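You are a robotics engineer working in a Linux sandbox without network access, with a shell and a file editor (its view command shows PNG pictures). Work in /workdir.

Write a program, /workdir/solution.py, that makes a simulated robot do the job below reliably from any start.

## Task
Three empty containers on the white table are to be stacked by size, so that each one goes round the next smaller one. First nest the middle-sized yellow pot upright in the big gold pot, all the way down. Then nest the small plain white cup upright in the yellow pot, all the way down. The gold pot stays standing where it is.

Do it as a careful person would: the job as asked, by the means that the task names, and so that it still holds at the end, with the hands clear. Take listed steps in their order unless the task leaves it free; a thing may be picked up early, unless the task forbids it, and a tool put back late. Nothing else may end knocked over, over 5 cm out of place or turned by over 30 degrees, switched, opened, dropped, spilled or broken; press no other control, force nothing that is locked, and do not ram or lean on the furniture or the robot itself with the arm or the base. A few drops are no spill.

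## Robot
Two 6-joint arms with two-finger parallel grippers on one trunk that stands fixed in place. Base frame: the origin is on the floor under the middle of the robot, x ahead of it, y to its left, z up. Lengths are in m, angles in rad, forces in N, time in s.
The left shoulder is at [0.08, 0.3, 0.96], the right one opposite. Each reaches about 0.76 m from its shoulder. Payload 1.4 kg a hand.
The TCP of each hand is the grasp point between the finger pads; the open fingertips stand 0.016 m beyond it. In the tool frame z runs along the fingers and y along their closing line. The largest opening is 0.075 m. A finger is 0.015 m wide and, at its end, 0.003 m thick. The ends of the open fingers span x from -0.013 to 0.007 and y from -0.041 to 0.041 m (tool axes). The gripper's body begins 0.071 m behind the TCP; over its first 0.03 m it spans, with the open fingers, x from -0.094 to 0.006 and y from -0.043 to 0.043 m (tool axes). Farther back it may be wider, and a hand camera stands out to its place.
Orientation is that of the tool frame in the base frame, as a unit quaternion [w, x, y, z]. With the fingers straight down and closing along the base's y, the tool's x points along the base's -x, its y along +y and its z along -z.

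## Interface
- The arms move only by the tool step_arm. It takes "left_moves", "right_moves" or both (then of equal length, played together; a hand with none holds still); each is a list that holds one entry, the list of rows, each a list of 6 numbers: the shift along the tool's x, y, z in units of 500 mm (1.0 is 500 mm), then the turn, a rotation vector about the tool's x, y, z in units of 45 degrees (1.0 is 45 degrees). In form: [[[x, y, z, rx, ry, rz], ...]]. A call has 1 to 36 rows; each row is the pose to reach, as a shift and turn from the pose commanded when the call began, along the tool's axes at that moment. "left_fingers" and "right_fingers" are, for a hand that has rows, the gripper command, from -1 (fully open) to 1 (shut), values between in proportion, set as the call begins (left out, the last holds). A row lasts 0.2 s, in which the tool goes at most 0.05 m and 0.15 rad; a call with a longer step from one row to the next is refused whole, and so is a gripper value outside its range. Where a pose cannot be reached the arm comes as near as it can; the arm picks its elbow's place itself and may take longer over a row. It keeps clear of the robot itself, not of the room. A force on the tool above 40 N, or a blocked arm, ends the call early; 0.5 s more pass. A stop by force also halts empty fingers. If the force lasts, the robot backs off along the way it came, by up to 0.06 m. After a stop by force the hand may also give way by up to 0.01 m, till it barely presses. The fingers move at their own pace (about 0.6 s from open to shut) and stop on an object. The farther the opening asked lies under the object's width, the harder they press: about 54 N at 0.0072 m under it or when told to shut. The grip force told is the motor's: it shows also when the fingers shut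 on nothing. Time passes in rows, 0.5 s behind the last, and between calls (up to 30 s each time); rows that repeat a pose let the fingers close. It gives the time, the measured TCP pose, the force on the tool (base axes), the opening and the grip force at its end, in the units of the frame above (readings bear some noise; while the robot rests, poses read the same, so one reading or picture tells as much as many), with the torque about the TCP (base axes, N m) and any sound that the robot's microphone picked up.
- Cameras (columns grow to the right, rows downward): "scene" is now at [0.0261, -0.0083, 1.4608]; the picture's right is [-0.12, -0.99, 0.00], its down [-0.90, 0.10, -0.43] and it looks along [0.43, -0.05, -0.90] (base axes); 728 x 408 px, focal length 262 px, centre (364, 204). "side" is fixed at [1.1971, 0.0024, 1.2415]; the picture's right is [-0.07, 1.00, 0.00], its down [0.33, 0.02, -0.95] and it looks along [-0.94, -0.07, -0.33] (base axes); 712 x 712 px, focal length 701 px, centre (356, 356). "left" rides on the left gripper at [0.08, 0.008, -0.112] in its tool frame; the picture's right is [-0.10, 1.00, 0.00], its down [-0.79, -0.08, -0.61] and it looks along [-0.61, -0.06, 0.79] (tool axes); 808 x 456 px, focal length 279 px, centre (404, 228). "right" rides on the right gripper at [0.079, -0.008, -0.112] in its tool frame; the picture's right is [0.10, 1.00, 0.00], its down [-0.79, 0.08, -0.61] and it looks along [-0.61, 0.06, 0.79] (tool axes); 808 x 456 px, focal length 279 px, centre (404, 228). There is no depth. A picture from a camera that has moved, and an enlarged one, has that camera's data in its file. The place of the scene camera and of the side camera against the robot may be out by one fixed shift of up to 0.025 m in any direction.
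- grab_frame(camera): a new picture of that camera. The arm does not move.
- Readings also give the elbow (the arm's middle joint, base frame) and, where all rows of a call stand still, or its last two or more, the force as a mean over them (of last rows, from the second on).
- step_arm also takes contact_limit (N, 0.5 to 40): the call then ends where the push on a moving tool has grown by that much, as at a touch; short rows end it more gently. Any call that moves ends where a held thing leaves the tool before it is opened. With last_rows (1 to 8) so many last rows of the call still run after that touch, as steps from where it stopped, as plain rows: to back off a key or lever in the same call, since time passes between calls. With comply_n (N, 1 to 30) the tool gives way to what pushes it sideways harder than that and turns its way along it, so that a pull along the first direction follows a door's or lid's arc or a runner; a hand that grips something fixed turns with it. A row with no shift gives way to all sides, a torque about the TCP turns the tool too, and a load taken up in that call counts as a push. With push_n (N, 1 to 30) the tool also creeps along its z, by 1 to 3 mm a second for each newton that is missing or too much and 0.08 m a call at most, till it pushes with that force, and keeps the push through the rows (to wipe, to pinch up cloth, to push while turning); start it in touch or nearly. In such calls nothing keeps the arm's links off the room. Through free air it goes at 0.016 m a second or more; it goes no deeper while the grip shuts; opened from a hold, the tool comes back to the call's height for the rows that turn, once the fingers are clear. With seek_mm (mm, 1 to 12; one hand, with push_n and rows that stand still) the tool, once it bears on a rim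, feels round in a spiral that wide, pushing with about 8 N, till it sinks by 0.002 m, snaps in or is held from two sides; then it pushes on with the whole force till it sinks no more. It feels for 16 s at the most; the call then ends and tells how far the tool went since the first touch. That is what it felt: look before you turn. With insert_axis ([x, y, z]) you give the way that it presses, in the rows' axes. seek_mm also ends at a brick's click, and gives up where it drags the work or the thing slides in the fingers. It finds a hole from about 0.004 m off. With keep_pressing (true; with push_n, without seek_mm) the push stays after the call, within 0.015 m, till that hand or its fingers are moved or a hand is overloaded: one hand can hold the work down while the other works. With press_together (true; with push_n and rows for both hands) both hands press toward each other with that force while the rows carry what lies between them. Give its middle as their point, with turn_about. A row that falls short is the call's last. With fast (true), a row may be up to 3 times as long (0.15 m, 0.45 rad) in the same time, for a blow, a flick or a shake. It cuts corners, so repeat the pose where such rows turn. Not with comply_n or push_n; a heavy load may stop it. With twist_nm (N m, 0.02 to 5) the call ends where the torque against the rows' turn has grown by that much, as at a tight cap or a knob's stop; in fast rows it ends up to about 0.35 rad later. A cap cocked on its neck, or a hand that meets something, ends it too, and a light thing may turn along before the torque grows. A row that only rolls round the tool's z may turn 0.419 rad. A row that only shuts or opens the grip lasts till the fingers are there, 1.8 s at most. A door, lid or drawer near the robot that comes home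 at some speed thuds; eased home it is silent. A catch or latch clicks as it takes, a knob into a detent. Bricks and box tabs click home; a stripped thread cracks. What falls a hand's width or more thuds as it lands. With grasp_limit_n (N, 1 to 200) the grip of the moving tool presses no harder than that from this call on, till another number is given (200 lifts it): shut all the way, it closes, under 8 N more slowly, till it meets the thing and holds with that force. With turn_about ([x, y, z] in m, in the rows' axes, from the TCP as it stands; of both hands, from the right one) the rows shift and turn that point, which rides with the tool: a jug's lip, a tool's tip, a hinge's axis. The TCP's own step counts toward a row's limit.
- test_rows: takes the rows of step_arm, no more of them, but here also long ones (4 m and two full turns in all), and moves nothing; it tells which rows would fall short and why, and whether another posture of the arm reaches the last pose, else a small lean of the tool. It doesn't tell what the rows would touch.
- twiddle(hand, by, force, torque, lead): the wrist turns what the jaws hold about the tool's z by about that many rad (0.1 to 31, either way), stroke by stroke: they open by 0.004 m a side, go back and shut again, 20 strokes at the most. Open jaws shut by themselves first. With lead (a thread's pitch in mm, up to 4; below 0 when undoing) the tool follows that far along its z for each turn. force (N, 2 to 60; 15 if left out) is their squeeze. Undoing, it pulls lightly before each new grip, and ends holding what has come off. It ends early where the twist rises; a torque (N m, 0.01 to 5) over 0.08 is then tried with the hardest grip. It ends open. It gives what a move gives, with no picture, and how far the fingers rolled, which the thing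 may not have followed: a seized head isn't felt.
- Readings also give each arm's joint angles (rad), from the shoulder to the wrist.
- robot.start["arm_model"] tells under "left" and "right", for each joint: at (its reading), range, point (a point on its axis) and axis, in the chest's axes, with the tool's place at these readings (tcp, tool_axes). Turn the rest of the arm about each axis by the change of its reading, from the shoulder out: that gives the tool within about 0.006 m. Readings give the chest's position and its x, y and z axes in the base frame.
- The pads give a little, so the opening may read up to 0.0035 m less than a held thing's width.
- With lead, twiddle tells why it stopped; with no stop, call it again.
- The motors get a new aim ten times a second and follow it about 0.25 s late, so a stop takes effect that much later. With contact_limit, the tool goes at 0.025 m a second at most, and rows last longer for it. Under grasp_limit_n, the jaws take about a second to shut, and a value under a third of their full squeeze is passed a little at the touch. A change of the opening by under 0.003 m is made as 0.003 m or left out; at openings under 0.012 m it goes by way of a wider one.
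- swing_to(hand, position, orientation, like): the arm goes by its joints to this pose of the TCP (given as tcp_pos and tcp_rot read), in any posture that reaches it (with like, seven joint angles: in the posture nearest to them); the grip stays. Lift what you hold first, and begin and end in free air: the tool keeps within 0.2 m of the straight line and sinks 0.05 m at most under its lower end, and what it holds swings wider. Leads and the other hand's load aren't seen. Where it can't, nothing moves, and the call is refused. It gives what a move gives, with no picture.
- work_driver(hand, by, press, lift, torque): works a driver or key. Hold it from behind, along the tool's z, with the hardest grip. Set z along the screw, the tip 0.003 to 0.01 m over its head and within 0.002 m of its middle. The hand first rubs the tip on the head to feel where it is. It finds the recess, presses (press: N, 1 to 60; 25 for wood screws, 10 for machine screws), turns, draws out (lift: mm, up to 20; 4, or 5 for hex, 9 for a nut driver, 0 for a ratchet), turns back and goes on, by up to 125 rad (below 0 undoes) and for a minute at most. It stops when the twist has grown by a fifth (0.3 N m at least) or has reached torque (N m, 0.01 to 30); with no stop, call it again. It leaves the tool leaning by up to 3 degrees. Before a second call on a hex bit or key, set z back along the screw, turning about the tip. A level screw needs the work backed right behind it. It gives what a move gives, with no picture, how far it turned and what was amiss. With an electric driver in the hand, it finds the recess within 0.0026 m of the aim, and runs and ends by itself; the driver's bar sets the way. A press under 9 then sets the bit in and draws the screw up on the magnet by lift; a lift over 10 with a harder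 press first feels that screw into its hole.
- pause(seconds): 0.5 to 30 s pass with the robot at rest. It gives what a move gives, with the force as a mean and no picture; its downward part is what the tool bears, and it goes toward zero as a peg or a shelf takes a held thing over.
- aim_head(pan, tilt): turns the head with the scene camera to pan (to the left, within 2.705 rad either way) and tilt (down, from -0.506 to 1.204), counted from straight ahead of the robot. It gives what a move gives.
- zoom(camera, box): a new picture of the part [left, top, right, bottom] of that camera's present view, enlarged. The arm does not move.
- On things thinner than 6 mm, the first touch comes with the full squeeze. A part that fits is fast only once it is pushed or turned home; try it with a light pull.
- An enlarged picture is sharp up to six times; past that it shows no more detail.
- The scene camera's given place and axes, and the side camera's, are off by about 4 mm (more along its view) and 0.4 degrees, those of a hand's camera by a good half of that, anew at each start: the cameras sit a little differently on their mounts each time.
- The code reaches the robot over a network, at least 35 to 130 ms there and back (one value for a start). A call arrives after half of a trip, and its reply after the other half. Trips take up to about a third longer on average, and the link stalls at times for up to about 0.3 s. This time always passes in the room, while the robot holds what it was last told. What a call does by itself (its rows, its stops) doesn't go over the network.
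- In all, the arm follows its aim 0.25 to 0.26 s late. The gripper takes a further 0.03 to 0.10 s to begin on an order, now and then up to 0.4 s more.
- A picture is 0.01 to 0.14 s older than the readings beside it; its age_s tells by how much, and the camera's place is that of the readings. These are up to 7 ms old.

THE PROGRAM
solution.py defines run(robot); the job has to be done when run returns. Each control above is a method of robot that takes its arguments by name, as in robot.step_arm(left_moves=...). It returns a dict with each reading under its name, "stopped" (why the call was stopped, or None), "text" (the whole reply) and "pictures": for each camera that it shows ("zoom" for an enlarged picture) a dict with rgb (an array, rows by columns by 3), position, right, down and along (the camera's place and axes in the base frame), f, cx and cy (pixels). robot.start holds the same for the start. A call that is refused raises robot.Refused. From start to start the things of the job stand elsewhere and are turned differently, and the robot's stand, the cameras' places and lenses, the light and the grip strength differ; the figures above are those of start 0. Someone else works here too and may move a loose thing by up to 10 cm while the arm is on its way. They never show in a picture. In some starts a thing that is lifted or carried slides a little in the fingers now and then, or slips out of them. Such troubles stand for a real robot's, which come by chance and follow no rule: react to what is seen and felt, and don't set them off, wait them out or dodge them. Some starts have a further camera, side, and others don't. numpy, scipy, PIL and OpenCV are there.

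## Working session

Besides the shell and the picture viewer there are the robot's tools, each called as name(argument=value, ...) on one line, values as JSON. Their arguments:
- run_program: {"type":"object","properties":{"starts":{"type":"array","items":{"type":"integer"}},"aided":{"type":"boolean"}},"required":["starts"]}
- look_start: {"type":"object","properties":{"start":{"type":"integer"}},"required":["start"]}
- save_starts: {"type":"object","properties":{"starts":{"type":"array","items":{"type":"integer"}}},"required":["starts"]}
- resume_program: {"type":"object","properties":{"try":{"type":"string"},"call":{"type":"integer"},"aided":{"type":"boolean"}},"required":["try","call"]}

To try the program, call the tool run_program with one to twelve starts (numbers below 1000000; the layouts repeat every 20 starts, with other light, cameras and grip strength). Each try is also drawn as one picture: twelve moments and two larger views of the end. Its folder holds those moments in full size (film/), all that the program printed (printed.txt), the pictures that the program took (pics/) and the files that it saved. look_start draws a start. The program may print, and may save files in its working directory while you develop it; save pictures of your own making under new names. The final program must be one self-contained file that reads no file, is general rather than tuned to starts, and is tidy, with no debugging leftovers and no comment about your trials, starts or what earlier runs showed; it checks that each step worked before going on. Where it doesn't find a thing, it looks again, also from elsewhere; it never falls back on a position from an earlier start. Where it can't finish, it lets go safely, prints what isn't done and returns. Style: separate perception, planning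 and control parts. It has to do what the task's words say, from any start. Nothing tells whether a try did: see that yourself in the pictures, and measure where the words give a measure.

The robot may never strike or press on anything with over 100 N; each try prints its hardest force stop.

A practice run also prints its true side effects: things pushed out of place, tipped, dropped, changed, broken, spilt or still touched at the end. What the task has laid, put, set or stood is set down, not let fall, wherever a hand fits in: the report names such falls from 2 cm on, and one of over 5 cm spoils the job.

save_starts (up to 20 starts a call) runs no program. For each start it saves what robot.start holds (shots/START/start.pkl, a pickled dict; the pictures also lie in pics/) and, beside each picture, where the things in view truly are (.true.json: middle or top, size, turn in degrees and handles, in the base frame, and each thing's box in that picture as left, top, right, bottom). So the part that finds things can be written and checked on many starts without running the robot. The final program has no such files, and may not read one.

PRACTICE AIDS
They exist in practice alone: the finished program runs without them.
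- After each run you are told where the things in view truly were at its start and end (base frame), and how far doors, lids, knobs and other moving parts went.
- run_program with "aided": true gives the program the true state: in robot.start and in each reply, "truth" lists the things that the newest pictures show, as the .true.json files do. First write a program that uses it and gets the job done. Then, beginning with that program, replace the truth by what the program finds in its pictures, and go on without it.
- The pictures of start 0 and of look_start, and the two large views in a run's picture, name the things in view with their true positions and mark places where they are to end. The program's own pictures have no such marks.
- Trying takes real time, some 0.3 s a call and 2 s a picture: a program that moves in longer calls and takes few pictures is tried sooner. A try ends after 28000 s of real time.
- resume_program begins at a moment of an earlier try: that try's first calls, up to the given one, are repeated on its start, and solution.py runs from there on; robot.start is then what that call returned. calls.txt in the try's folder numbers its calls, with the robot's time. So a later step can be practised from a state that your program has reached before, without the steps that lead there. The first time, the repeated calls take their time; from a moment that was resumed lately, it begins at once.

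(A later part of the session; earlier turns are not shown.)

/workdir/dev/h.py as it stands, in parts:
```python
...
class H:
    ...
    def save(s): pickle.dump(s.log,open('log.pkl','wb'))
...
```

View /workdir/runs/023_start126/film.png

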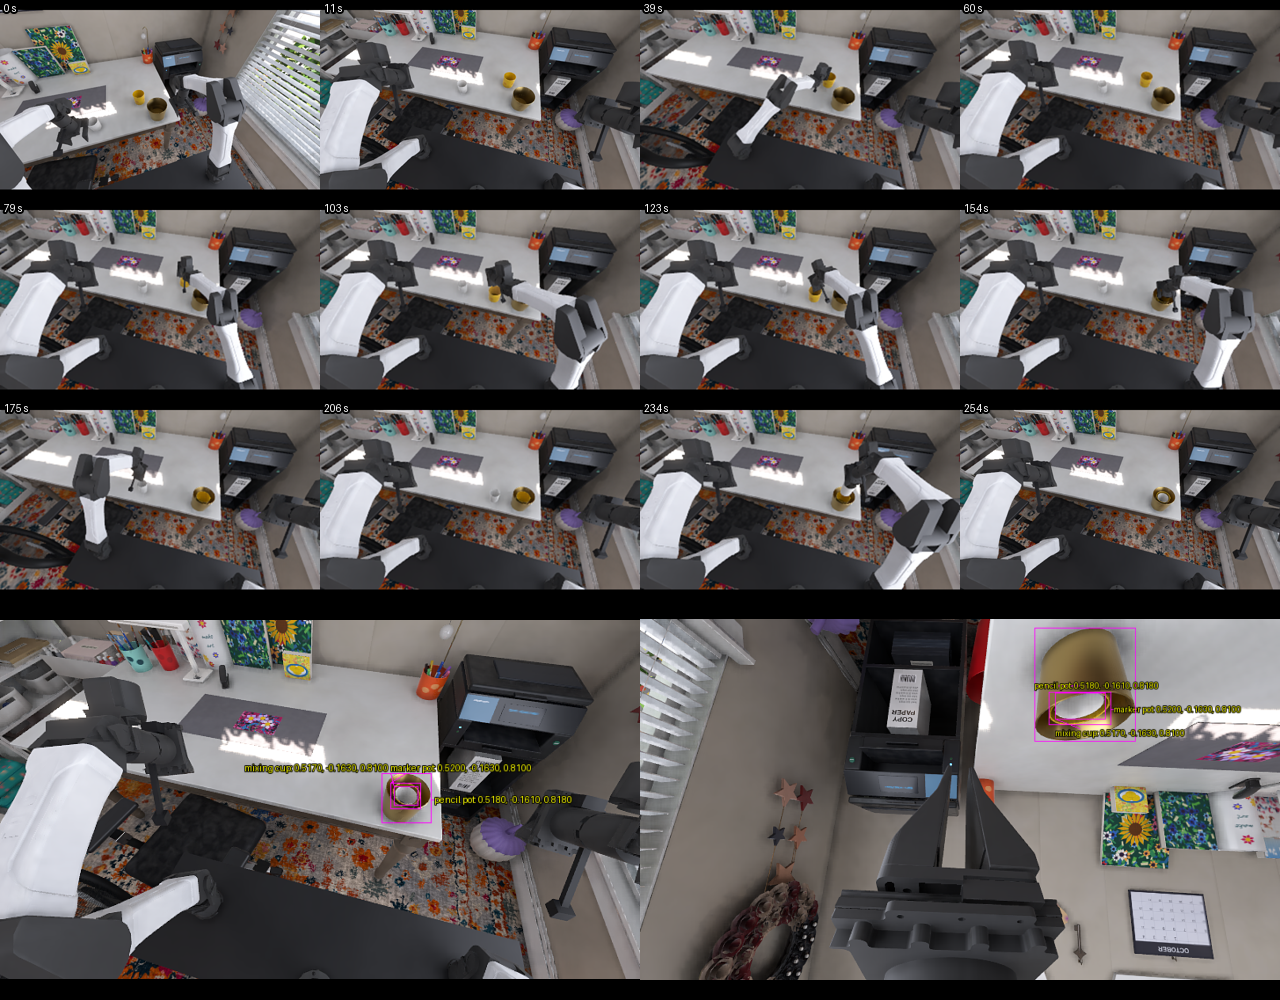

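View /workdir/runs/023_start119/film.png

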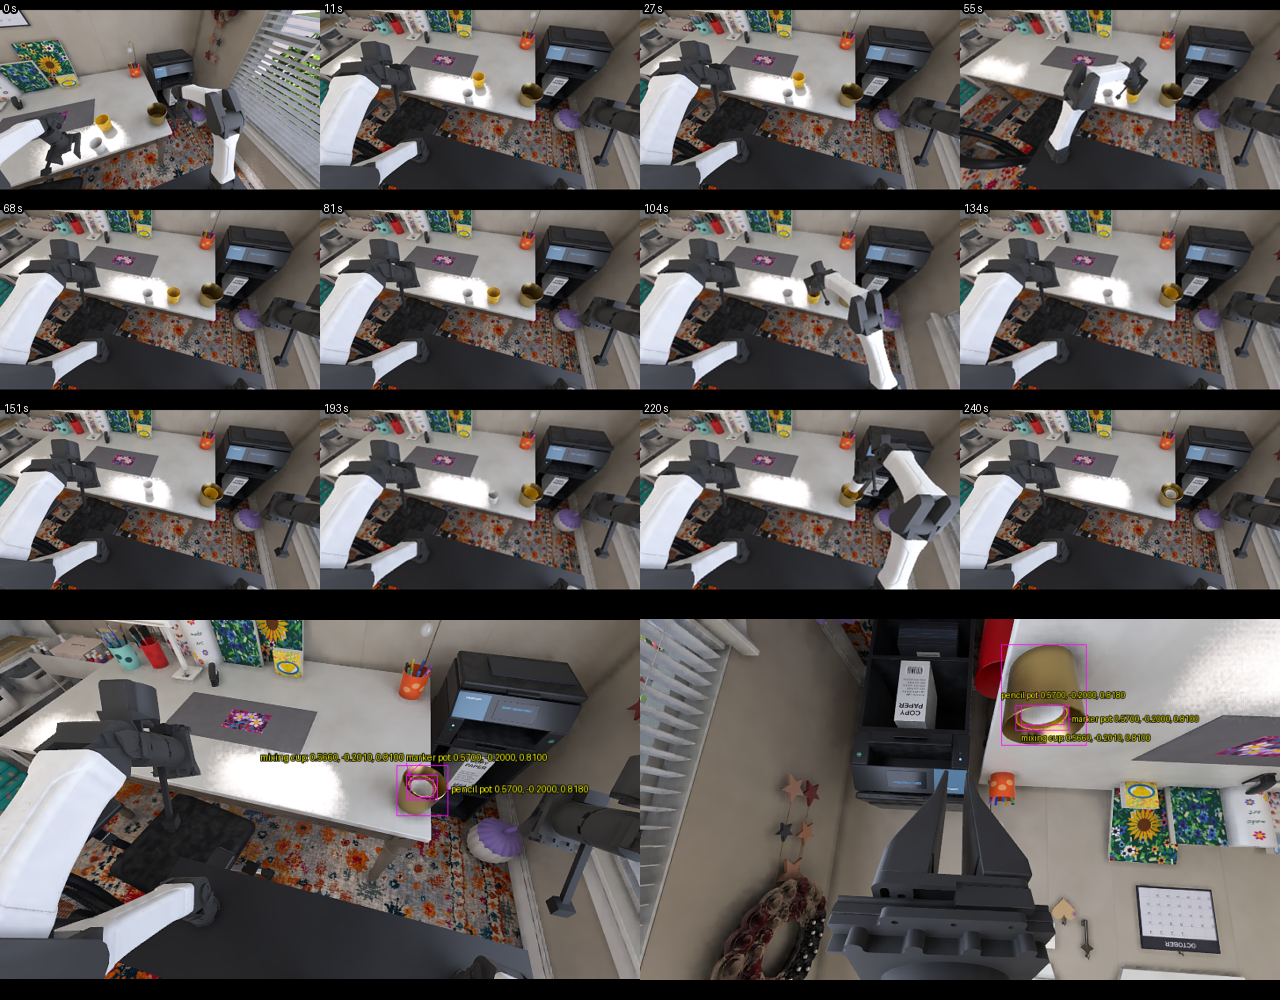

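View /workdir/runs/023_start115/film.png

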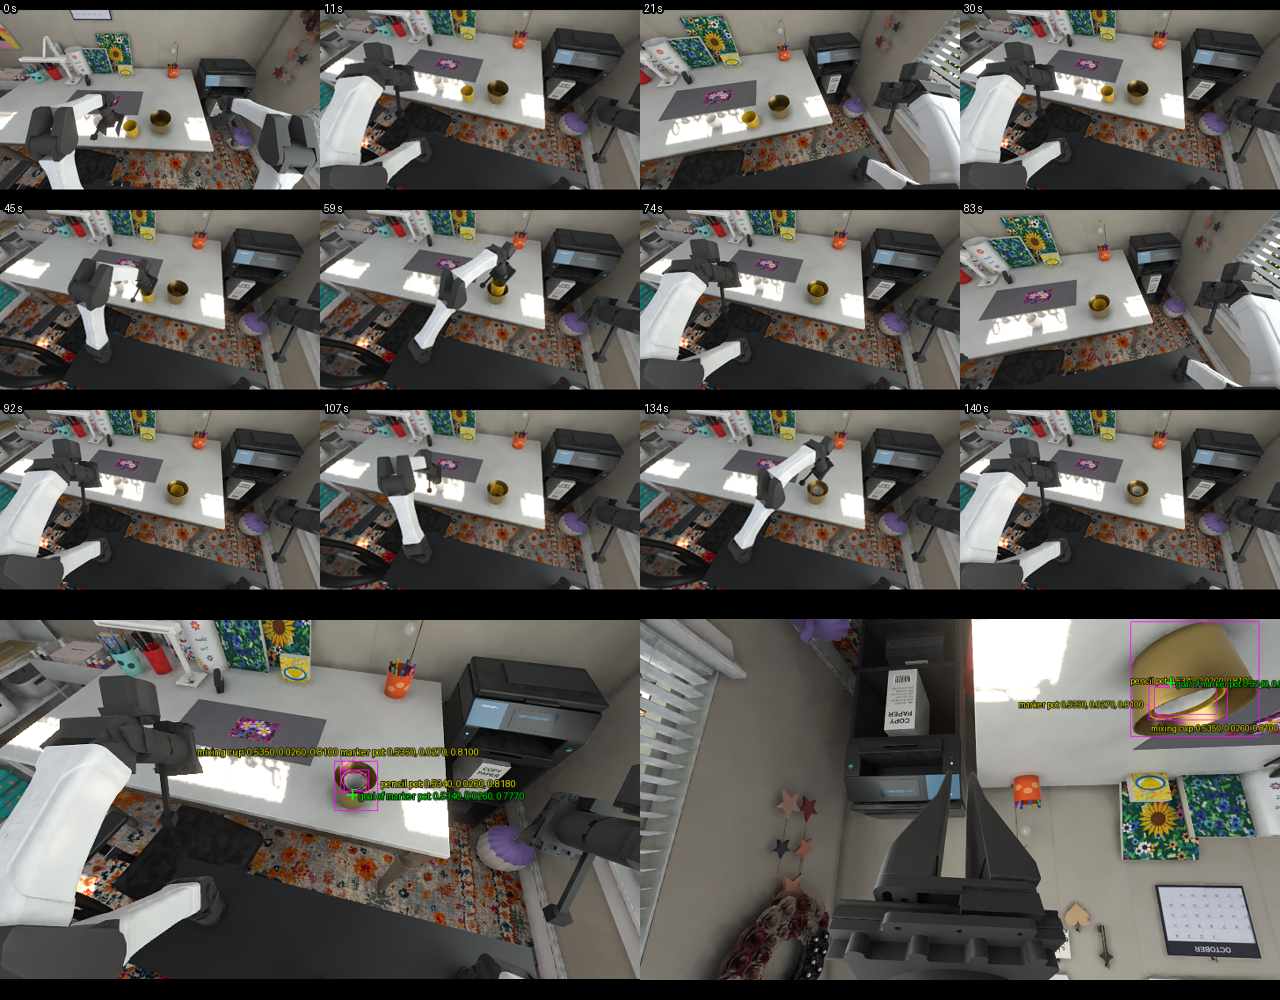

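```bash
cd /workdir/runs/023_start126; ls; ls pics | grep png | tr '\n' ' '; cut -c1-220 calls.txt | sed -n 50,100p
```

```text
calls.txt
film
film.png
pics
printed.txt
solution.py
000_left.png 000_right.png 000_scene.png 000_side.png 008_scene.png 009_zoom.png 010_zoom.png 011_zoom.png 014_left.png 017_left.png 022_left.png 028_left.png 035_scene.png 036_zoom.png 037_zoom.png 038_zoom.png 041_right.png 044_right.png 046_right.png 051_right.png 054_right.png 055_zoom.png 063_scene.png 064_zoom.png 065_zoom.png 066_zoom.png 069_right.png 071_right.png 078_right.png 082_right.png 085_right.png 086_zoom.png 088_zoom.png 090_zoom.png 098_scene.png 099_zoom.png 100_zoom.png 102_left.png 105_left.png 107_left.png 111_left.png 113_left.png 114_zoom.png 122_scene.png 123_zoom.png 124_zoom.png 125_zoom.png 127_right.png 129_right.png 132_right.png 135_right.png 138_right.png 139_zoom.png 141_zoom.png 143_zoom.png 150_scene.png 151_zoom.png 50 109.3 s zoom
51 110.6 s zoom
52 111.3 s zoom
53 115.8 s step_arm
54 115.9 s grab_frame
55 118.5 s step_arm
56 118.6 s grab_frame
57 121.2 s step_arm
58 122.9 s step_arm
59 124.7 s step_arm
60 126.5 s step_arm
61 128.3 s step_arm
62 128.4 s grab_frame
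63 134.9 s step_arm
64 137.1 s step_arm
65 137.2 s grab_frame
66 142.9 s step_arm
67 143.0 s grab_frame
68 143.6 s zoom
69 146.0 s step_arm
70 146.1 s zoom
71 148.9 s step_arm
72 149.0 s zoom
73 154.0 s step_arm
74 155.8 s step_arm
75 158.4 s step_arm
76 161.8 s step_arm
77 162.8 s aim_head
78 162.9 s grab_frame
79 163.4 s zoom
80 164.9 s zoom
81 170.3 s step_arm
82 170.4 s grab_frame
83 175.0 s step_arm
84 175.1 s grab_frame
85 177.8 s step_arm
86 177.9 s grab_frame
87 184.5 s step_arm
88 186.5 s step_arm
89 186.6 s grab_frame
90 193.7 s step_arm
91 193.8 s grab_frame
92 194.5 s zoom
93 197.0 s step_arm
94 198.8 s step_arm
95 201.6 s step_arm
96 206.2 s step_arm
97 207.2 s aim_head
98 207.3 s grab_frame
99 207.8 s zoom
100 209.1 s zoom
```

```bash
cd /workdir/runs/023_start126; cut -c1-220 calls.txt | sed -n 1,50p; python3 -c "
from PIL import Image
ims=[Image.open(f'pics/{n}.png').convert('RGB') for n in ['014_left','017_left','022_left','028_left','010_zoom','037_zoom']]
W=808;H=456
o=Image.new('RGB',(2*W,3*H))
for i,m in enumerate(ims): o.paste(m.resize((W,H)),((i%2)*W,(i//2)*H))
o.save('/workdir/tmp/m126.png')
"; ls film
```

```text
1 1.8 s step_arm
2 5.0 s step_arm
3 7.0 s step_arm
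4 9.8 s step_arm
5 11.2 s aim_head
6 11.3 s grab_frame
7 12.1 s zoom
8 13.7 s zoom
9 14.6 s zoom
10 25.7 s step_arm
11 25.8 s grab_frame
12 32.5 s step_arm
13 32.6 s grab_frame
14 35.3 s step_arm
15 37.1 s step_arm
16 39.0 s step_arm
17 39.1 s grab_frame
18 42.2 s step_arm
19 44.0 s step_arm
20 45.8 s step_arm
21 47.5 s step_arm
22 47.6 s grab_frame
23 52.2 s step_arm
24 54.0 s step_arm
25 59.6 s step_arm
26 60.7 s aim_head
27 60.8 s grab_frame
28 61.3 s zoom
29 62.8 s zoom
30 63.7 s zoom
31 73.5 s step_arm
32 73.6 s grab_frame
33 79.5 s step_arm
34 79.6 s grab_frame
35 82.1 s step_arm
36 82.2 s grab_frame
37 85.5 s step_arm
38 87.5 s step_arm
39 89.3 s step_arm
40 89.4 s grab_frame
41 95.4 s step_arm
42 95.5 s grab_frame
43 96.0 s zoom
44 98.2 s step_arm
45 100.2 s step_arm
46 102.8 s step_arm
47 107.6 s step_arm
48 108.7 s aim_head
49 108.8 s grab_frame
50 109.3 s zoom
00_0s.png
01_11s.png
02_39s.png
03_60s.png
04_79s.png
05_103s.png
06_123s.png
07_154s.png
08_175s.png
09_206s.png
10_234s.png
11_254s.png
```

View /workdir/tmp/m126.png

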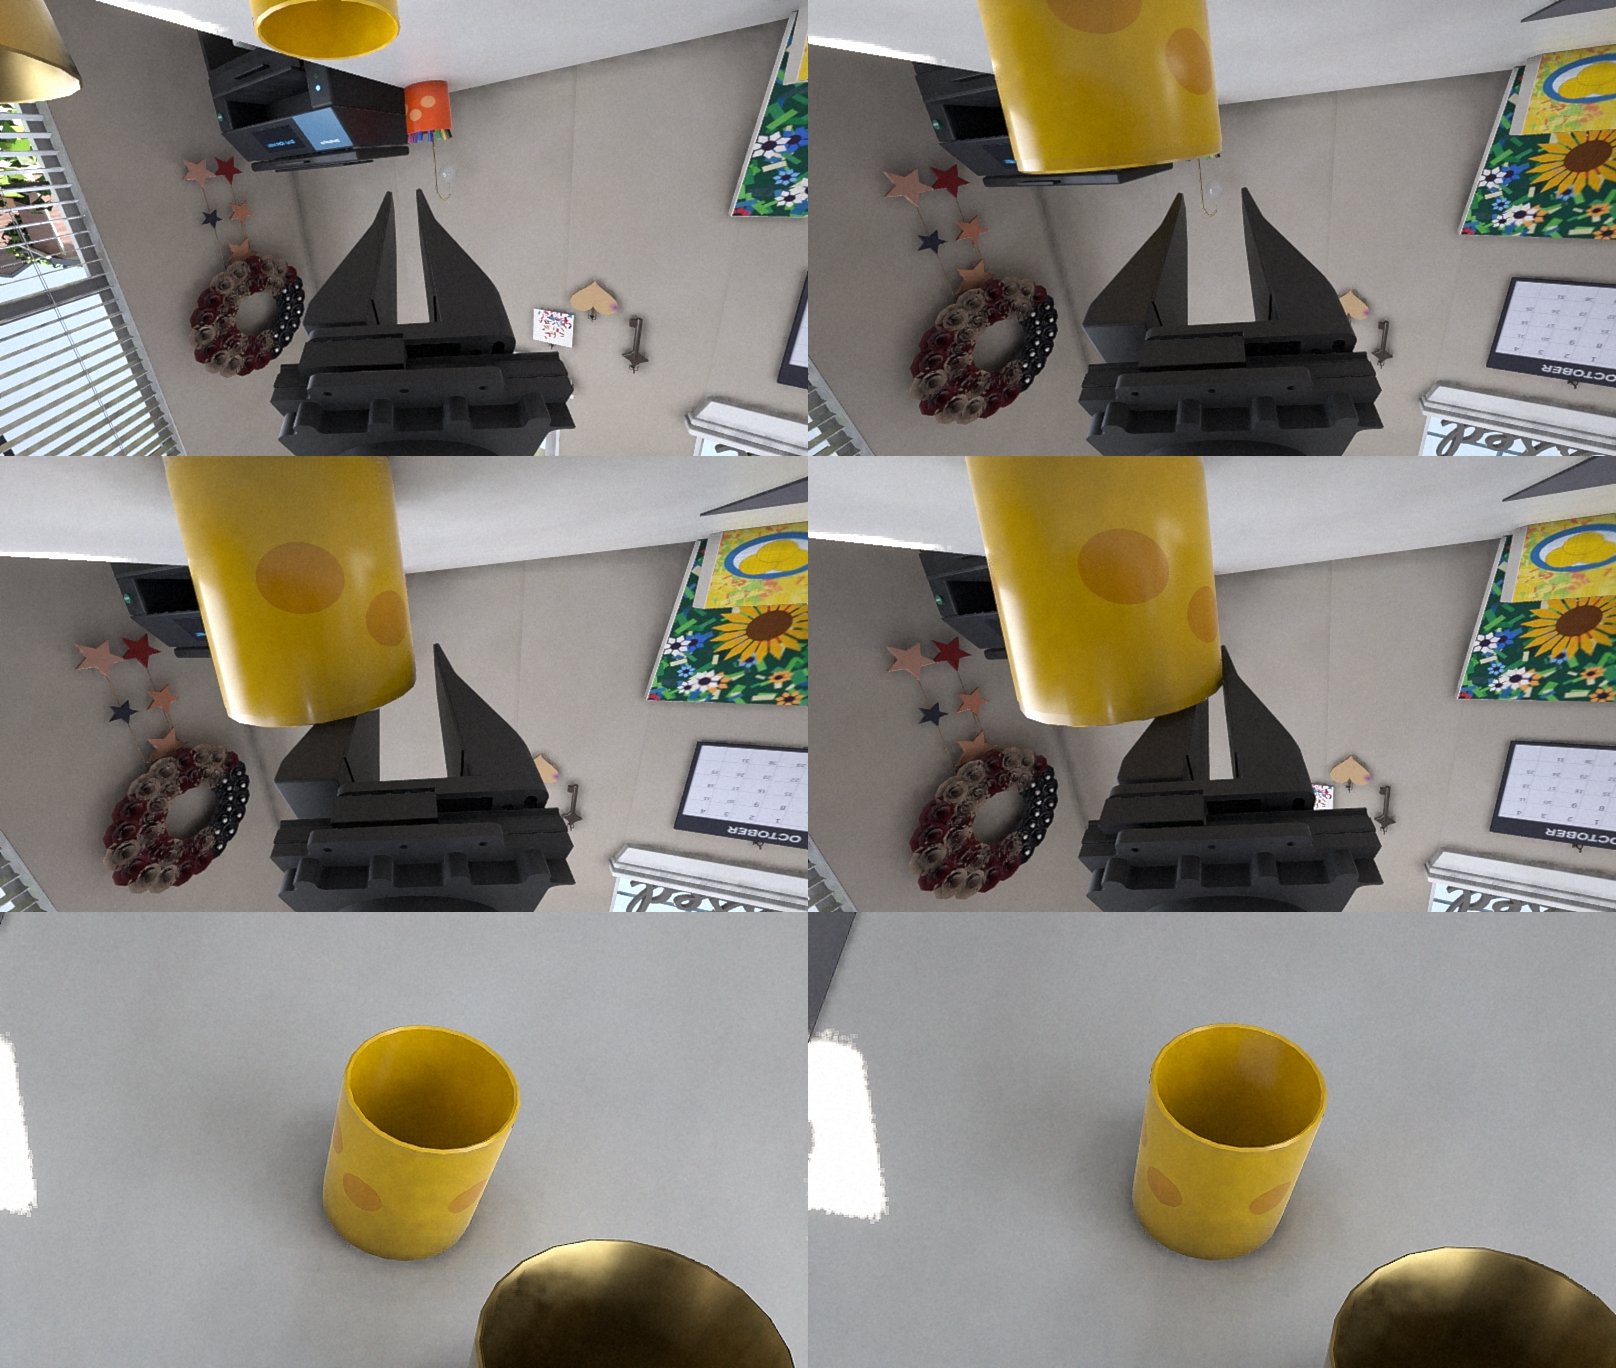

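run_program(starts=[4200,4201,4202,4203,4204,4205,4206,4207,4208,4209,4210,4211], aided=false)

```text
start 4200: the program ran to its end; ended at 188 s after 94 calls; force stops 0; side effects: none; picture: runs/024_start4200/film.png
truly, at the start (base frame, m): marker pot middle [0.593, 0.047, 0.805], turned 175.0 degrees; pencil pot middle [0.527, -0.248, 0.818], turned 108.0 degrees; mixing cup middle [0.424, 0.256, 0.8], turned 57.0 degrees
truly, at the end (base frame, m): marker pot middle [0.53, -0.247, 0.81], turned 159.0 degrees; pencil pot middle [0.527, -0.248, 0.818], turned 108.0 degrees; mixing cup middle [0.53, -0.247, 0.81], turned -4.0 degrees
Setback: the yellow pot is not where it was.
Setback: the white cup is not where it was.
Done: the white cup stands in the yellow pot, and that in the gold pot.

start 4201: the program ran to its end; ended at 158 s after 80 calls; force stops 0; side effects: none; picture: runs/024_start4201/film.png
truly, at the start (base frame, m): marker pot middle [0.577, 0.032, 0.805], turned 89.0 degrees; pencil pot middle [0.669, -0.169, 0.818], turned -37.0 degrees; mixing cup middle [0.644, 0.164, 0.8], turned 76.0 degrees
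truly, at the end (base frame, m): marker pot middle [0.668, -0.17, 0.81], turned 71.0 degrees; pencil pot middle [0.669, -0.169, 0.818], turned -37.0 degrees; mixing cup middle [0.665, -0.169, 0.81], turned 41.0 degrees
Done: the white cup stands in the yellow pot, and that in the gold pot.

start 4202: the program ran to its end; ended at 123 s after 67 calls; force stops 0; side effects: none; picture: runs/024_start4202/film.png
truly, at the start (base frame, m): marker pot middle [0.517, 0.228, 0.805], turned 168.0 degrees; pencil pot middle [0.612, 0.048, 0.818], turned 164.0 degrees; mixing cup middle [0.428, 0.464, 0.8], turned 119.0 degrees; desk mat middle [0.73, 0.54, 0.761], turned -90.0 degrees
truly, at the end (base frame, m): marker pot middle [0.616, 0.048, 0.81], turned 153.0 degrees; pencil pot middle [0.612, 0.048, 0.818], turned 164.0 degrees; mixing cup middle [0.617, 0.049, 0.81], turned 71.0 degrees
Setback: the white cup is not where it was.
Done: the white cup stands in the yellow pot, and that in the gold pot.

start 4203: the program ran to its end; ended at 213 s after 108 calls; force stops 0; side effects: none; picture: runs/024_start4203/film.png
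truly, at the start (base frame, m): marker pot middle [0.532, 0.122, 0.805], turned -113.0 degrees; pencil pot middle [0.596, -0.112, 0.818], turned -101.0 degrees; mixing cup middle [0.562, 0.39, 0.8], turned 36.0 degrees
truly, at the end (base frame, m): marker pot middle [0.604, -0.114, 0.81], turned -134.0 degrees; pencil pot middle [0.596, -0.112, 0.818], turned -102.0 degrees; mixing cup middle [0.604, -0.115, 0.81], turned -39.0 degrees
Setback: the yellow pot is not where it was.
Setback: the white cup is not where it was.
Done: the white cup stands in the yellow pot, and that in the gold pot.

start 4204: the program ran to its end; ended at 109 s after 56 calls; force stops 0; side effects: none; picture: runs/024_start4204/film.png
truly, at the start (base frame, m): marker pot middle [0.429, 0.476, 0.805], turned 38.0 degrees; pencil pot middle [0.465, 0.244, 0.818], turned -59.0 degrees; mixing cup middle [0.231, 0.489, 0.8], turned 23.0 degrees; desk mat middle [0.24, 0.933, 0.761], turned -45.0 degrees
truly, at the end (base frame, m): marker pot middle [0.466, 0.247, 0.81], turned 5.0 degrees; pencil pot middle [0.465, 0.244, 0.818], turned -59.0 degrees; mixing cup middle [0.463, 0.246, 0.81], turned -66.0 degrees
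Done: the white cup stands in the yellow pot, and that in the gold pot.

start 4205: the program ran to its end; ended at 161 s after 79 calls; force stops 0; side effects: none; picture: runs/024_start4205/film.png
truly, at the start (base frame, m): marker pot middle [0.498, 0.128, 0.805], turned 28.0 degrees; pencil pot middle [0.527, -0.152, 0.818], turned -158.0 degrees; mixing cup middle [0.429, 0.327, 0.8], turned -120.0 degrees
truly, at the end (base frame, m): marker pot middle [0.525, -0.151, 0.81], turned 3.0 degrees; pencil pot middle [0.527, -0.152, 0.818], turned -158.0 degrees; mixing cup middle [0.521, -0.152, 0.81], turned -176.0 degrees
Done: the white cup stands in the yellow pot, and that in the gold pot.

start 4206: the program ran to its end; ended at 199 s after 98 calls; force stops 0; side effects: none; picture: runs/024_start4206/film.png
truly, at the start (base frame, m): marker pot middle [0.687, -0.059, 0.805], turned -166.0 degrees; pencil pot middle [0.518, -0.161, 0.818], turned -40.0 degrees; mixing cup middle [0.54, 0.271, 0.8], turned 3.0 degrees
truly, at the end (base frame, m): marker pot middle [0.52, -0.163, 0.81], turned -153.0 degrees; pencil pot middle [0.518, -0.161, 0.818], turned -40.0 degrees; mixing cup middle [0.519, -0.162, 0.81], turned -44.0 degrees
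Done: the white cup stands in the yellow pot, and that in the gold pot.

start 4207: the program ran to its end; ended at 117 s after 60 calls; force stops 0; side effects: none; picture: runs/024_start4207/film.png
truly, at the start (base frame, m): marker pot middle [0.633, 0.183, 0.805], turned -91.0 degrees; pencil pot middle [0.557, -0.018, 0.818], turned 100.0 degrees; mixing cup middle [0.544, 0.473, 0.8], turned 46.0 degrees
truly, at the end (base frame, m): marker pot middle [0.563, -0.019, 0.81], turned -109.0 degrees; pencil pot middle [0.557, -0.018, 0.818], turned 100.0 degrees; mixing cup middle [0.563, -0.017, 0.81], turned -7.0 degrees
Done: the white cup stands in the yellow pot, and that in the gold pot.

start 4208: the program ran to its end; ended at 151 s after 78 calls; force stops 0; side effects: none; picture: runs/024_start4208/film.png
truly, at the start (base frame, m): marker pot middle [0.477, 0.017, 0.805], turned 90.0 degrees; pencil pot middle [0.52, -0.176, 0.818], turned -126.0 degrees; mixing cup middle [0.681, 0.103, 0.8], turned -159.0 degrees
truly, at the end (base frame, m): marker pot middle [0.521, -0.178, 0.81], turned 66.0 degrees; pencil pot middle [0.52, -0.176, 0.818], turned -126.0 degrees; mixing cup middle [0.518, -0.179, 0.81], turned 171.0 degrees
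Done: the white cup stands in the yellow pot, and that in the gold pot.

start 4209: the program ran to its end; ended at 201 s after 101 calls; force stops 0; side effects: none; picture: runs/024_start4209/film.png
truly, at the start (base frame, m): marker pot middle [0.527, 0.185, 0.805], turned -70.0 degrees; pencil pot middle [0.604, -0.094, 0.818], turned 117.0 degrees; mixing cup middle [0.433, 0.316, 0.8], turned -178.0 degrees
truly, at the end (base frame, m): marker pot middle [0.608, -0.095, 0.81], turned -86.0 degrees; pencil pot middle [0.604, -0.094, 0.818], turned 117.0 degrees; mixing cup middle [0.611, -0.095, 0.81], turned 137.0 degrees
Done: the white cup stands in the yellow pot, and that in the gold pot.

start 4210: the program ran to its end; ended at 217 s after 113 calls; force stops 0; side effects: none; picture: runs/024_start4210/film.png
truly, at the start (base frame, m): marker pot middle [0.53, 0.074, 0.805], turned -155.0 degrees; pencil pot middle [0.516, -0.115, 0.818], turned -47.0 degrees; mixing cup middle [0.484, 0.211, 0.8], turned 40.0 degrees
truly, at the end (base frame, m): marker pot middle [0.518, -0.116, 0.81], turned -169.0 degrees; pencil pot middle [0.516, -0.115, 0.818], turned -47.0 degrees; mixing cup middle [0.513, -0.116, 0.81], turned 10.0 degrees
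Setback: the white cup is not where it was.
Done: the white cup stands in the yellow pot, and that in the gold pot.

start 4211: the program ran to its end; ended at 173 s after 91 calls; force stops 0; side effects: none; picture: runs/024_start4211/film.png
truly, at the start (base frame, m): marker pot middle [0.503, 0.096, 0.805], turned 124.0 degrees; pencil pot middle [0.526, -0.167, 0.818], turned -11.0 degrees; mixing cup middle [0.581, 0.32, 0.8], turned 21.0 degrees
truly, at the end (base frame, m): marker pot middle [0.525, -0.168, 0.81], turned 96.0 degrees; pencil pot middle [0.526, -0.167, 0.818], turned -11.0 degrees; mixing cup middle [0.521, -0.167, 0.81], turned -39.0 degrees
Setback: the white cup is not where it was.
Done: the white cup stands in the yellow pot, and that in the gold pot.
```

run_program(starts=[4212,4214,4215,4216,4217,4219,77720,77721,77722,77723,77724,77725], aided=false)

```text
start 4212: the program ran to its end; ended at 198 s after 103 calls; force stops 0; side effects: none; picture: runs/025_start4212/film.png
truly, at the start (base frame, m): marker pot middle [0.615, 0.029, 0.805], turned -118.0 degrees; pencil pot middle [0.475, -0.211, 0.818], turned 79.0 degrees; mixing cup middle [0.5, 0.239, 0.8], turned 117.0 degrees
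truly, at the end (base frame, m): marker pot middle [0.475, -0.213, 0.81], turned -148.0 degrees; pencil pot middle [0.475, -0.211, 0.818], turned 79.0 degrees; mixing cup middle [0.472, -0.213, 0.81], turned 67.0 degrees
Done: the white cup stands in the yellow pot, and that in the gold pot.

start 4214: the program ran to its end; ended at 164 s after 88 calls; force stops 0; side effects: none; picture: runs/025_start4214/film.png
truly, at the start (base frame, m): marker pot middle [0.53, 0.067, 0.805], turned -60.0 degrees; pencil pot middle [0.578, -0.108, 0.818], turned -147.0 degrees; mixing cup middle [0.453, 0.335, 0.8], turned -176.0 degrees; desk mat middle [0.73, 0.54, 0.761], turned -90.0 degrees
truly, at the end (base frame, m): marker pot middle [0.583, -0.109, 0.81], turned -81.0 degrees; pencil pot middle [0.578, -0.108, 0.818], turned -147.0 degrees; mixing cup middle [0.581, -0.11, 0.81], turned 155.0 degrees
Setback: the white cup is not where it was.
Done: the white cup stands in the yellow pot, and that in the gold pot.

start 4215: the program ran to its end; ended at 108 s after 57 calls; force stops 0; side effects: none; picture: runs/025_start4215/film.png
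truly, at the start (base frame, m): marker pot middle [0.483, 0.222, 0.805], turned 109.0 degrees; pencil pot middle [0.534, 0.026, 0.818], turned 61.0 degrees; mixing cup middle [0.524, 0.462, 0.8], turned 69.0 degrees
truly, at the end (base frame, m): marker pot middle [0.538, 0.028, 0.81], turned 91.0 degrees; pencil pot middle [0.534, 0.026, 0.818], turned 61.0 degrees; mixing cup middle [0.539, 0.028, 0.81], turned 25.0 degrees
Done: the white cup stands in the yellow pot, and that in the gold pot.

start 4216: the program ran to its end; ended at 144 s after 77 calls; force stops 0; side effects: none; picture: runs/025_start4216/film.png
truly, at the start (base frame, m): marker pot middle [0.45, -0.088, 0.805], turned -72.0 degrees; pencil pot middle [0.544, -0.272, 0.818], turned -129.0 degrees; mixing cup middle [0.598, 0.147, 0.8], turned -160.0 degrees; chair seat middle [0.563, 0.519, 0.552], turned to 0.0 degrees (shut 0.0, open 360.0)
truly, at the end (base frame, m): marker pot middle [0.551, -0.274, 0.81], turned -98.0 degrees; pencil pot middle [0.544, -0.272, 0.818], turned -129.0 degrees; mixing cup middle [0.55, -0.275, 0.81], turned 152.0 degrees
truly, parts that move: chair seat turns from 0 (shut) to 360 (open) degrees: 0 at the start, 0 to 0 on the way, 0 at the end
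Done: the white cup stands in the yellow pot, and that in the gold pot.

start 4217: the program ran to its end; ended at 155 s after 79 calls; force stops 0; side effects: none; picture: runs/025_start4217/film.png
truly, at the start (base frame, m): marker pot middle [0.61, -0.034, 0.805], turned -32.0 degrees; pencil pot middle [0.408, -0.199, 0.818], turned 151.0 degrees; mixing cup middle [0.501, 0.277, 0.8], turned 21.0 degrees; desk mat middle [0.73, 0.39, 0.761], turned -90.0 degrees
truly, at the end (base frame, m): marker pot middle [0.413, -0.2, 0.81], turned -28.0 degrees; pencil pot middle [0.408, -0.199, 0.818], turned 151.0 degrees; mixing cup middle [0.41, -0.199, 0.81], turned -28.0 degrees
Done: the white cup stands in the yellow pot, and that in the gold pot.

start 4219: the program ran to its end; ended at 192 s after 101 calls; force stops 0; side effects: none; picture: runs/025_start4219/film.png
truly, at the start (base frame, m): marker pot middle [0.633, 0.171, 0.805], turned -37.0 degrees; pencil pot middle [0.57, -0.2, 0.818], turned 70.0 degrees; mixing cup middle [0.479, 0.207, 0.8], turned -100.0 degrees
truly, at the end (base frame, m): marker pot middle [0.569, -0.202, 0.81], turned -80.0 degrees; pencil pot middle [0.57, -0.2, 0.818], turned 70.0 degrees; mixing cup middle [0.565, -0.201, 0.81], turned -141.0 degrees
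Done: the white cup stands in the yellow pot, and that in the gold pot.

start 77720: the program ran to its end; ended at 151 s after 77 calls; force stops 0; side effects: none; picture: runs/025_start77720/film.png
truly, at the start (base frame, m): marker pot middle [0.593, 0.047, 0.805], turned 175.0 degrees; pencil pot middle [0.527, -0.248, 0.818], turned 108.0 degrees; mixing cup middle [0.424, 0.256, 0.8], turned 57.0 degrees
truly, at the end (base frame, m): marker pot middle [0.528, -0.249, 0.81], turned 158.0 degrees; pencil pot middle [0.527, -0.248, 0.818], turned 108.0 degrees; mixing cup middle [0.525, -0.249, 0.81], turned -3.0 degrees
Done: the white cup stands in the yellow pot, and that in the gold pot.

start 77721: the program ran to its end; ended at 168 s after 86 calls; force stops 0; side effects: none; picture: runs/025_start77721/film.png
truly, at the start (base frame, m): marker pot middle [0.577, 0.032, 0.805], turned 89.0 degrees; pencil pot middle [0.669, -0.169, 0.818], turned -37.0 degrees; mixing cup middle [0.644, 0.164, 0.8], turned 76.0 degrees
truly, at the end (base frame, m): marker pot middle [0.67, -0.171, 0.81], turned 68.0 degrees; pencil pot middle [0.669, -0.169, 0.818], turned -37.0 degrees; mixing cup middle [0.672, -0.173, 0.81], turned 40.0 degrees
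Setback: the white cup is not where it was.
Done: the white cup stands in the yellow pot, and that in the gold pot.

start 77722: the program ran to its end; ended at 118 s after 66 calls; force stops 0; side effects: none; picture: runs/025_start77722/film.png
truly, at the start (base frame, m): marker pot middle [0.517, 0.228, 0.805], turned 168.0 degrees; pencil pot middle [0.612, 0.048, 0.818], turned 164.0 degrees; mixing cup middle [0.428, 0.464, 0.8], turned 119.0 degrees; desk mat middle [0.73, 0.54, 0.761], turned -90.0 degrees
truly, at the end (base frame, m): marker pot middle [0.613, 0.049, 0.81], turned 153.0 degrees; pencil pot middle [0.612, 0.048, 0.818], turned 164.0 degrees; mixing cup middle [0.61, 0.051, 0.81], turned 71.0 degrees
Setback: the white cup is not where it was.
Done: the white cup stands in the yellow pot, and that in the gold pot.

start 77723: the program ran to its end; ended at 190 s after 92 calls; force stops 0; side effects: none; picture: runs/025_start77723/film.png
truly, at the start (base frame, m): marker pot middle [0.532, 0.122, 0.805], turned -113.0 degrees; pencil pot middle [0.596, -0.112, 0.818], turned -101.0 degrees; mixing cup middle [0.562, 0.39, 0.8], turned 36.0 degrees
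truly, at the end (base frame, m): marker pot middle [0.597, -0.112, 0.81], turned -136.0 degrees; pencil pot middle [0.596, -0.112, 0.818], turned -102.0 degrees; mixing cup middle [0.594, -0.11, 0.81], turned -29.0 degrees
Setback: the yellow pot is not where it was.
Done: the white cup stands in the yellow pot, and that in the gold pot.

start 77724: the program ran to its end; ended at 105 s after 56 calls; force stops 0; side effects: none; picture: runs/025_start77724/film.png
truly, at the start (base frame, m): marker pot middle [0.429, 0.476, 0.805], turned 38.0 degrees; pencil pot middle [0.465, 0.244, 0.818], turned -59.0 degrees; mixing cup middle [0.231, 0.489, 0.8], turned 23.0 degrees; desk mat middle [0.24, 0.933, 0.761], turned -45.0 degrees
truly, at the end (base frame, m): marker pot middle [0.469, 0.246, 0.81], turned 2.0 degrees; pencil pot middle [0.465, 0.244, 0.818], turned -59.0 degrees; mixing cup middle [0.465, 0.247, 0.81], turned -32.0 degrees
Done: the white cup stands in the yellow pot, and that in the gold pot.

start 77725: the program ran to its end; ended at 164 s after 85 calls; force stops 0; side effects: none; picture: runs/025_start77725/film.png
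truly, at the start (base frame, m): marker pot middle [0.498, 0.128, 0.805], turned 28.0 degrees; pencil pot middle [0.527, -0.152, 0.818], turned -158.0 degrees; mixing cup middle [0.429, 0.327, 0.8], turned -120.0 degrees
truly, at the end (base frame, m): marker pot middle [0.535, -0.153, 0.81], turned 4.0 degrees; pencil pot middle [0.527, -0.152, 0.818], turned -158.0 degrees; mixing cup middle [0.534, -0.153, 0.81], turned -170.0 degrees
Setback: the white cup is not where it was.
Done: the white cup stands in the yellow pot, and that in the gold pot.
```

run_program(starts=[77726,77727,77728,77729,77730,77731,77732,77734,77735,77736,77737,77739], aided=false)

```text
start 77726: the program ran to its end; ended at 216 s after 109 calls; force stops 0; side effects: none; picture: runs/026_start77726/film.png
truly, at the start (base frame, m): marker pot middle [0.687, -0.059, 0.805], turned -166.0 degrees; pencil pot middle [0.518, -0.161, 0.818], turned -40.0 degrees; mixing cup middle [0.54, 0.271, 0.8], turned 3.0 degrees
truly, at the end (base frame, m): marker pot middle [0.526, -0.161, 0.81], turned -164.0 degrees; pencil pot middle [0.518, -0.161, 0.818], turned -40.0 degrees; mixing cup middle [0.522, -0.161, 0.81], turned -38.0 degrees
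Setback: the white cup is not where it was.
Done: the white cup stands in the yellow pot, and that in the gold pot.

start 77727: the program ran to its end; ended at 112 s after 60 calls; force stops 0; side effects: none; picture: runs/026_start77727/film.png
truly, at the start (base frame, m): marker pot middle [0.633, 0.183, 0.805], turned -91.0 degrees; pencil pot middle [0.557, -0.018, 0.818], turned 100.0 degrees; mixing cup middle [0.544, 0.473, 0.8], turned 46.0 degrees
truly, at the end (base frame, m): marker pot middle [0.564, -0.019, 0.81], turned -110.0 degrees; pencil pot middle [0.557, -0.018, 0.818], turned 100.0 degrees; mixing cup middle [0.566, -0.02, 0.81], turned -5.0 degrees
Done: the white cup stands in the yellow pot, and that in the gold pot.

start 77728: the program ran to its end; ended at 145 s after 79 calls; force stops 0; side effects: none; picture: runs/026_start77728/film.png
truly, at the start (base frame, m): marker pot middle [0.477, 0.017, 0.805], turned 90.0 degrees; pencil pot middle [0.52, -0.176, 0.818], turned -126.0 degrees; mixing cup middle [0.681, 0.103, 0.8], turned -159.0 degrees
truly, at the end (base frame, m): marker pot middle [0.523, -0.177, 0.81], turned 66.0 degrees; pencil pot middle [0.52, -0.176, 0.818], turned -126.0 degrees; mixing cup middle [0.526, -0.18, 0.81], turned 168.0 degrees
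Done: the white cup stands in the yellow pot, and that in the gold pot.

start 77729: the program ran to its end; ended at 203 s after 100 calls; force stops 0; side effects: none; picture: runs/026_start77729/film.png
truly, at the start (base frame, m): marker pot middle [0.527, 0.185, 0.805], turned -70.0 degrees; pencil pot middle [0.604, -0.094, 0.818], turned 117.0 degrees; mixing cup middle [0.433, 0.316, 0.8], turned -178.0 degrees
truly, at the end (base frame, m): marker pot middle [0.609, -0.094, 0.81], turned -100.0 degrees; pencil pot middle [0.604, -0.094, 0.818], turned 117.0 degrees; mixing cup middle [0.608, -0.096, 0.81], turned 136.0 degrees
Done: the white cup stands in the yellow pot, and that in the gold pot.

start 77730: the program ran to its end; ended at 171 s after 89 calls; force stops 0; side effects: none; picture: runs/026_start77730/film.png
truly, at the start (base frame, m): marker pot middle [0.53, 0.074, 0.805], turned -155.0 degrees; pencil pot middle [0.516, -0.115, 0.818], turned -47.0 degrees; mixing cup middle [0.484, 0.211, 0.8], turned 40.0 degrees
truly, at the end (base frame, m): marker pot middle [0.519, -0.113, 0.81], turned -170.0 degrees; pencil pot middle [0.516, -0.115, 0.818], turned -47.0 degrees; mixing cup middle [0.516, -0.115, 0.81], turned 8.0 degrees
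Setback: the white cup is not where it was.
Done: the white cup stands in the yellow pot, and that in the gold pot.

start 77731: the program ran to its end; ended at 174 s after 92 calls; force stops 0; side effects: none; picture: runs/026_start77731/film.png
truly, at the start (base frame, m): marker pot middle [0.503, 0.096, 0.805], turned 124.0 degrees; pencil pot middle [0.526, -0.167, 0.818], turned -11.0 degrees; mixing cup middle [0.581, 0.32, 0.8], turned 21.0 degrees
truly, at the end (base frame, m): marker pot middle [0.525, -0.167, 0.81], turned 98.0 degrees; pencil pot middle [0.526, -0.167, 0.818], turned -11.0 degrees; mixing cup middle [0.525, -0.167, 0.81], turned -52.0 degrees
Setback: the white cup is not where it was.
Done: the white cup stands in the yellow pot, and that in the gold pot.

start 77732: the program ran to its end; ended at 198 s after 103 calls; force stops 0; side effects: none; picture: runs/026_start77732/film.png
truly, at the start (base frame, m): marker pot middle [0.615, 0.029, 0.805], turned -118.0 degrees; pencil pot middle [0.475, -0.211, 0.818], turned 79.0 degrees; mixing cup middle [0.5, 0.239, 0.8], turned 117.0 degrees
truly, at the end (base frame, m): marker pot middle [0.475, -0.212, 0.81], turned -150.0 degrees; pencil pot middle [0.475, -0.211, 0.818], turned 79.0 degrees; mixing cup middle [0.471, -0.211, 0.81], turned 69.0 degrees
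Done: the white cup stands in the yellow pot, and that in the gold pot.

start 77734: the program ran to its end; ended at 146 s after 77 calls; force stops 0; side effects: none; picture: runs/026_start77734/film.png
truly, at the start (base frame, m): marker pot middle [0.53, 0.067, 0.805], turned -60.0 degrees; pencil pot middle [0.578, -0.108, 0.818], turned -147.0 degrees; mixing cup middle [0.453, 0.335, 0.8], turned -176.0 degrees; desk mat middle [0.73, 0.54, 0.761], turned -90.0 degrees
truly, at the end (base frame, m): marker pot middle [0.584, -0.108, 0.81], turned -80.0 degrees; pencil pot middle [0.578, -0.108, 0.818], turned -147.0 degrees; mixing cup middle [0.585, -0.107, 0.81], turned 158.0 degrees
Done: the white cup stands in the yellow pot, and that in the gold pot.

start 77735: the program ran to its end; ended at 128 s after 69 calls; force stops 0; side effects: none; picture: runs/026_start77735/film.png
truly, at the start (base frame, m): marker pot middle [0.483, 0.222, 0.805], turned 109.0 degrees; pencil pot middle [0.534, 0.026, 0.818], turned 61.0 degrees; mixing cup middle [0.524, 0.462, 0.8], turned 69.0 degrees
truly, at the end (base frame, m): marker pot middle [0.539, 0.026, 0.81], turned 90.0 degrees; pencil pot middle [0.534, 0.026, 0.818], turned 61.0 degrees; mixing cup middle [0.539, 0.027, 0.81], turned 13.0 degrees
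Setback: the white cup is not where it was.
Done: the white cup stands in the yellow pot, and that in the gold pot.

start 77736: the program ran to its end; ended at 141 s after 76 calls; force stops 0; side effects: none; picture: runs/026_start77736/film.png
truly, at the start (base frame, m): marker pot middle [0.45, -0.088, 0.805], turned -72.0 degrees; pencil pot middle [0.544, -0.272, 0.818], turned -129.0 degrees; mixing cup middle [0.598, 0.147, 0.8], turned -160.0 degrees; chair seat middle [0.563, 0.519, 0.552], turned to 0.0 degrees (shut 0.0, open 360.0)
truly, at the end (base frame, m): marker pot middle [0.549, -0.276, 0.81], turned -98.0 degrees; pencil pot middle [0.544, -0.272, 0.818], turned -129.0 degrees; mixing cup middle [0.546, -0.275, 0.81], turned 151.0 degrees
truly, parts that move: chair seat turns from 0 (shut) to 360 (open) degrees: 0 at the start, 0 to 0 on the way, 0 at the end
Done: the white cup stands in the yellow pot, and that in the gold pot.

start 77737: the program ran to its end; ended at 151 s after 77 calls; force stops 0; side effects: none; picture: runs/026_start77737/film.png
truly, at the start (base frame, m): marker pot middle [0.61, -0.034, 0.805], turned -32.0 degrees; pencil pot middle [0.408, -0.199, 0.818], turned 151.0 degrees; mixing cup middle [0.501, 0.277, 0.8], turned 21.0 degrees; desk mat middle [0.73, 0.39, 0.761], turned -90.0 degrees
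truly, at the end (base frame, m): marker pot middle [0.413, -0.2, 0.81], turned -27.0 degrees; pencil pot middle [0.408, -0.199, 0.818], turned 151.0 degrees; mixing cup middle [0.412, -0.2, 0.81], turned -27.0 degrees
Done: the white cup stands in the yellow pot, and that in the gold pot.

start 77739: the program ran to its end; ended at 216 s after 111 calls; force stops 0; side effects: none; picture: runs/026_start77739/film.png
truly, at the start (base frame, m): marker pot middle [0.633, 0.171, 0.805], turned -37.0 degrees; pencil pot middle [0.57, -0.2, 0.818], turned 70.0 degrees; mixing cup middle [0.479, 0.207, 0.8], turned -100.0 degrees
truly, at the end (base frame, m): marker pot middle [0.57, -0.201, 0.81], turned -79.0 degrees; pencil pot middle [0.57, -0.2, 0.818], turned 70.0 degrees; mixing cup middle [0.57, -0.204, 0.81], turned -148.0 degrees
Setback: the white cup is not where it was.
Done: the white cup stands in the yellow pot, and that in the gold pot.
```

```bash
cd /workdir; md5sum solution.py runs/02[1-6]_*/solution.py | awk '{print $1}' | sort | uniq -c
echo; cat runs/02[1-6]_*/printed.txt | grep -v '^$' | sort | uniq -c | sort -rn
echo; echo "tries with a re-look:"; grep -l "not where it was" runs/02[1-6]_*/printed.txt | wc -l
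echo; grep -nE "open\(|truth|pickle|import os|import sys|imwrite|\.save\(|start [0-9]|trial|debug" solution.py; python3 -m py_compile solution.py && echo compiles; grep -nE "^(import|from)" solution.py
```

```text
     61 70caadf16d2c7274390f18edcd9dc4aa

     60 Done: the white cup stands in the yellow pot, and that in the gold pot.
     23 Setback: the white cup is not where it was.
      8 Setback: the yellow pot is not where it was.
      1 Setback: stopped in row 4 (left hand): the held thing left the tool; the commanded pose is now the measured one.

tries with a re-look:
26

compiles
13:from copy import copy
14:from dataclasses import dataclass, replace
15:from functools import partial
16:from itertools import product
17:from operator import attrgetter, itemgetter
19:import cv2
20:import numpy as np
21:from scipy.ndimage import map_coordinates
22:from scipy.spatial.transform import Rotation
```

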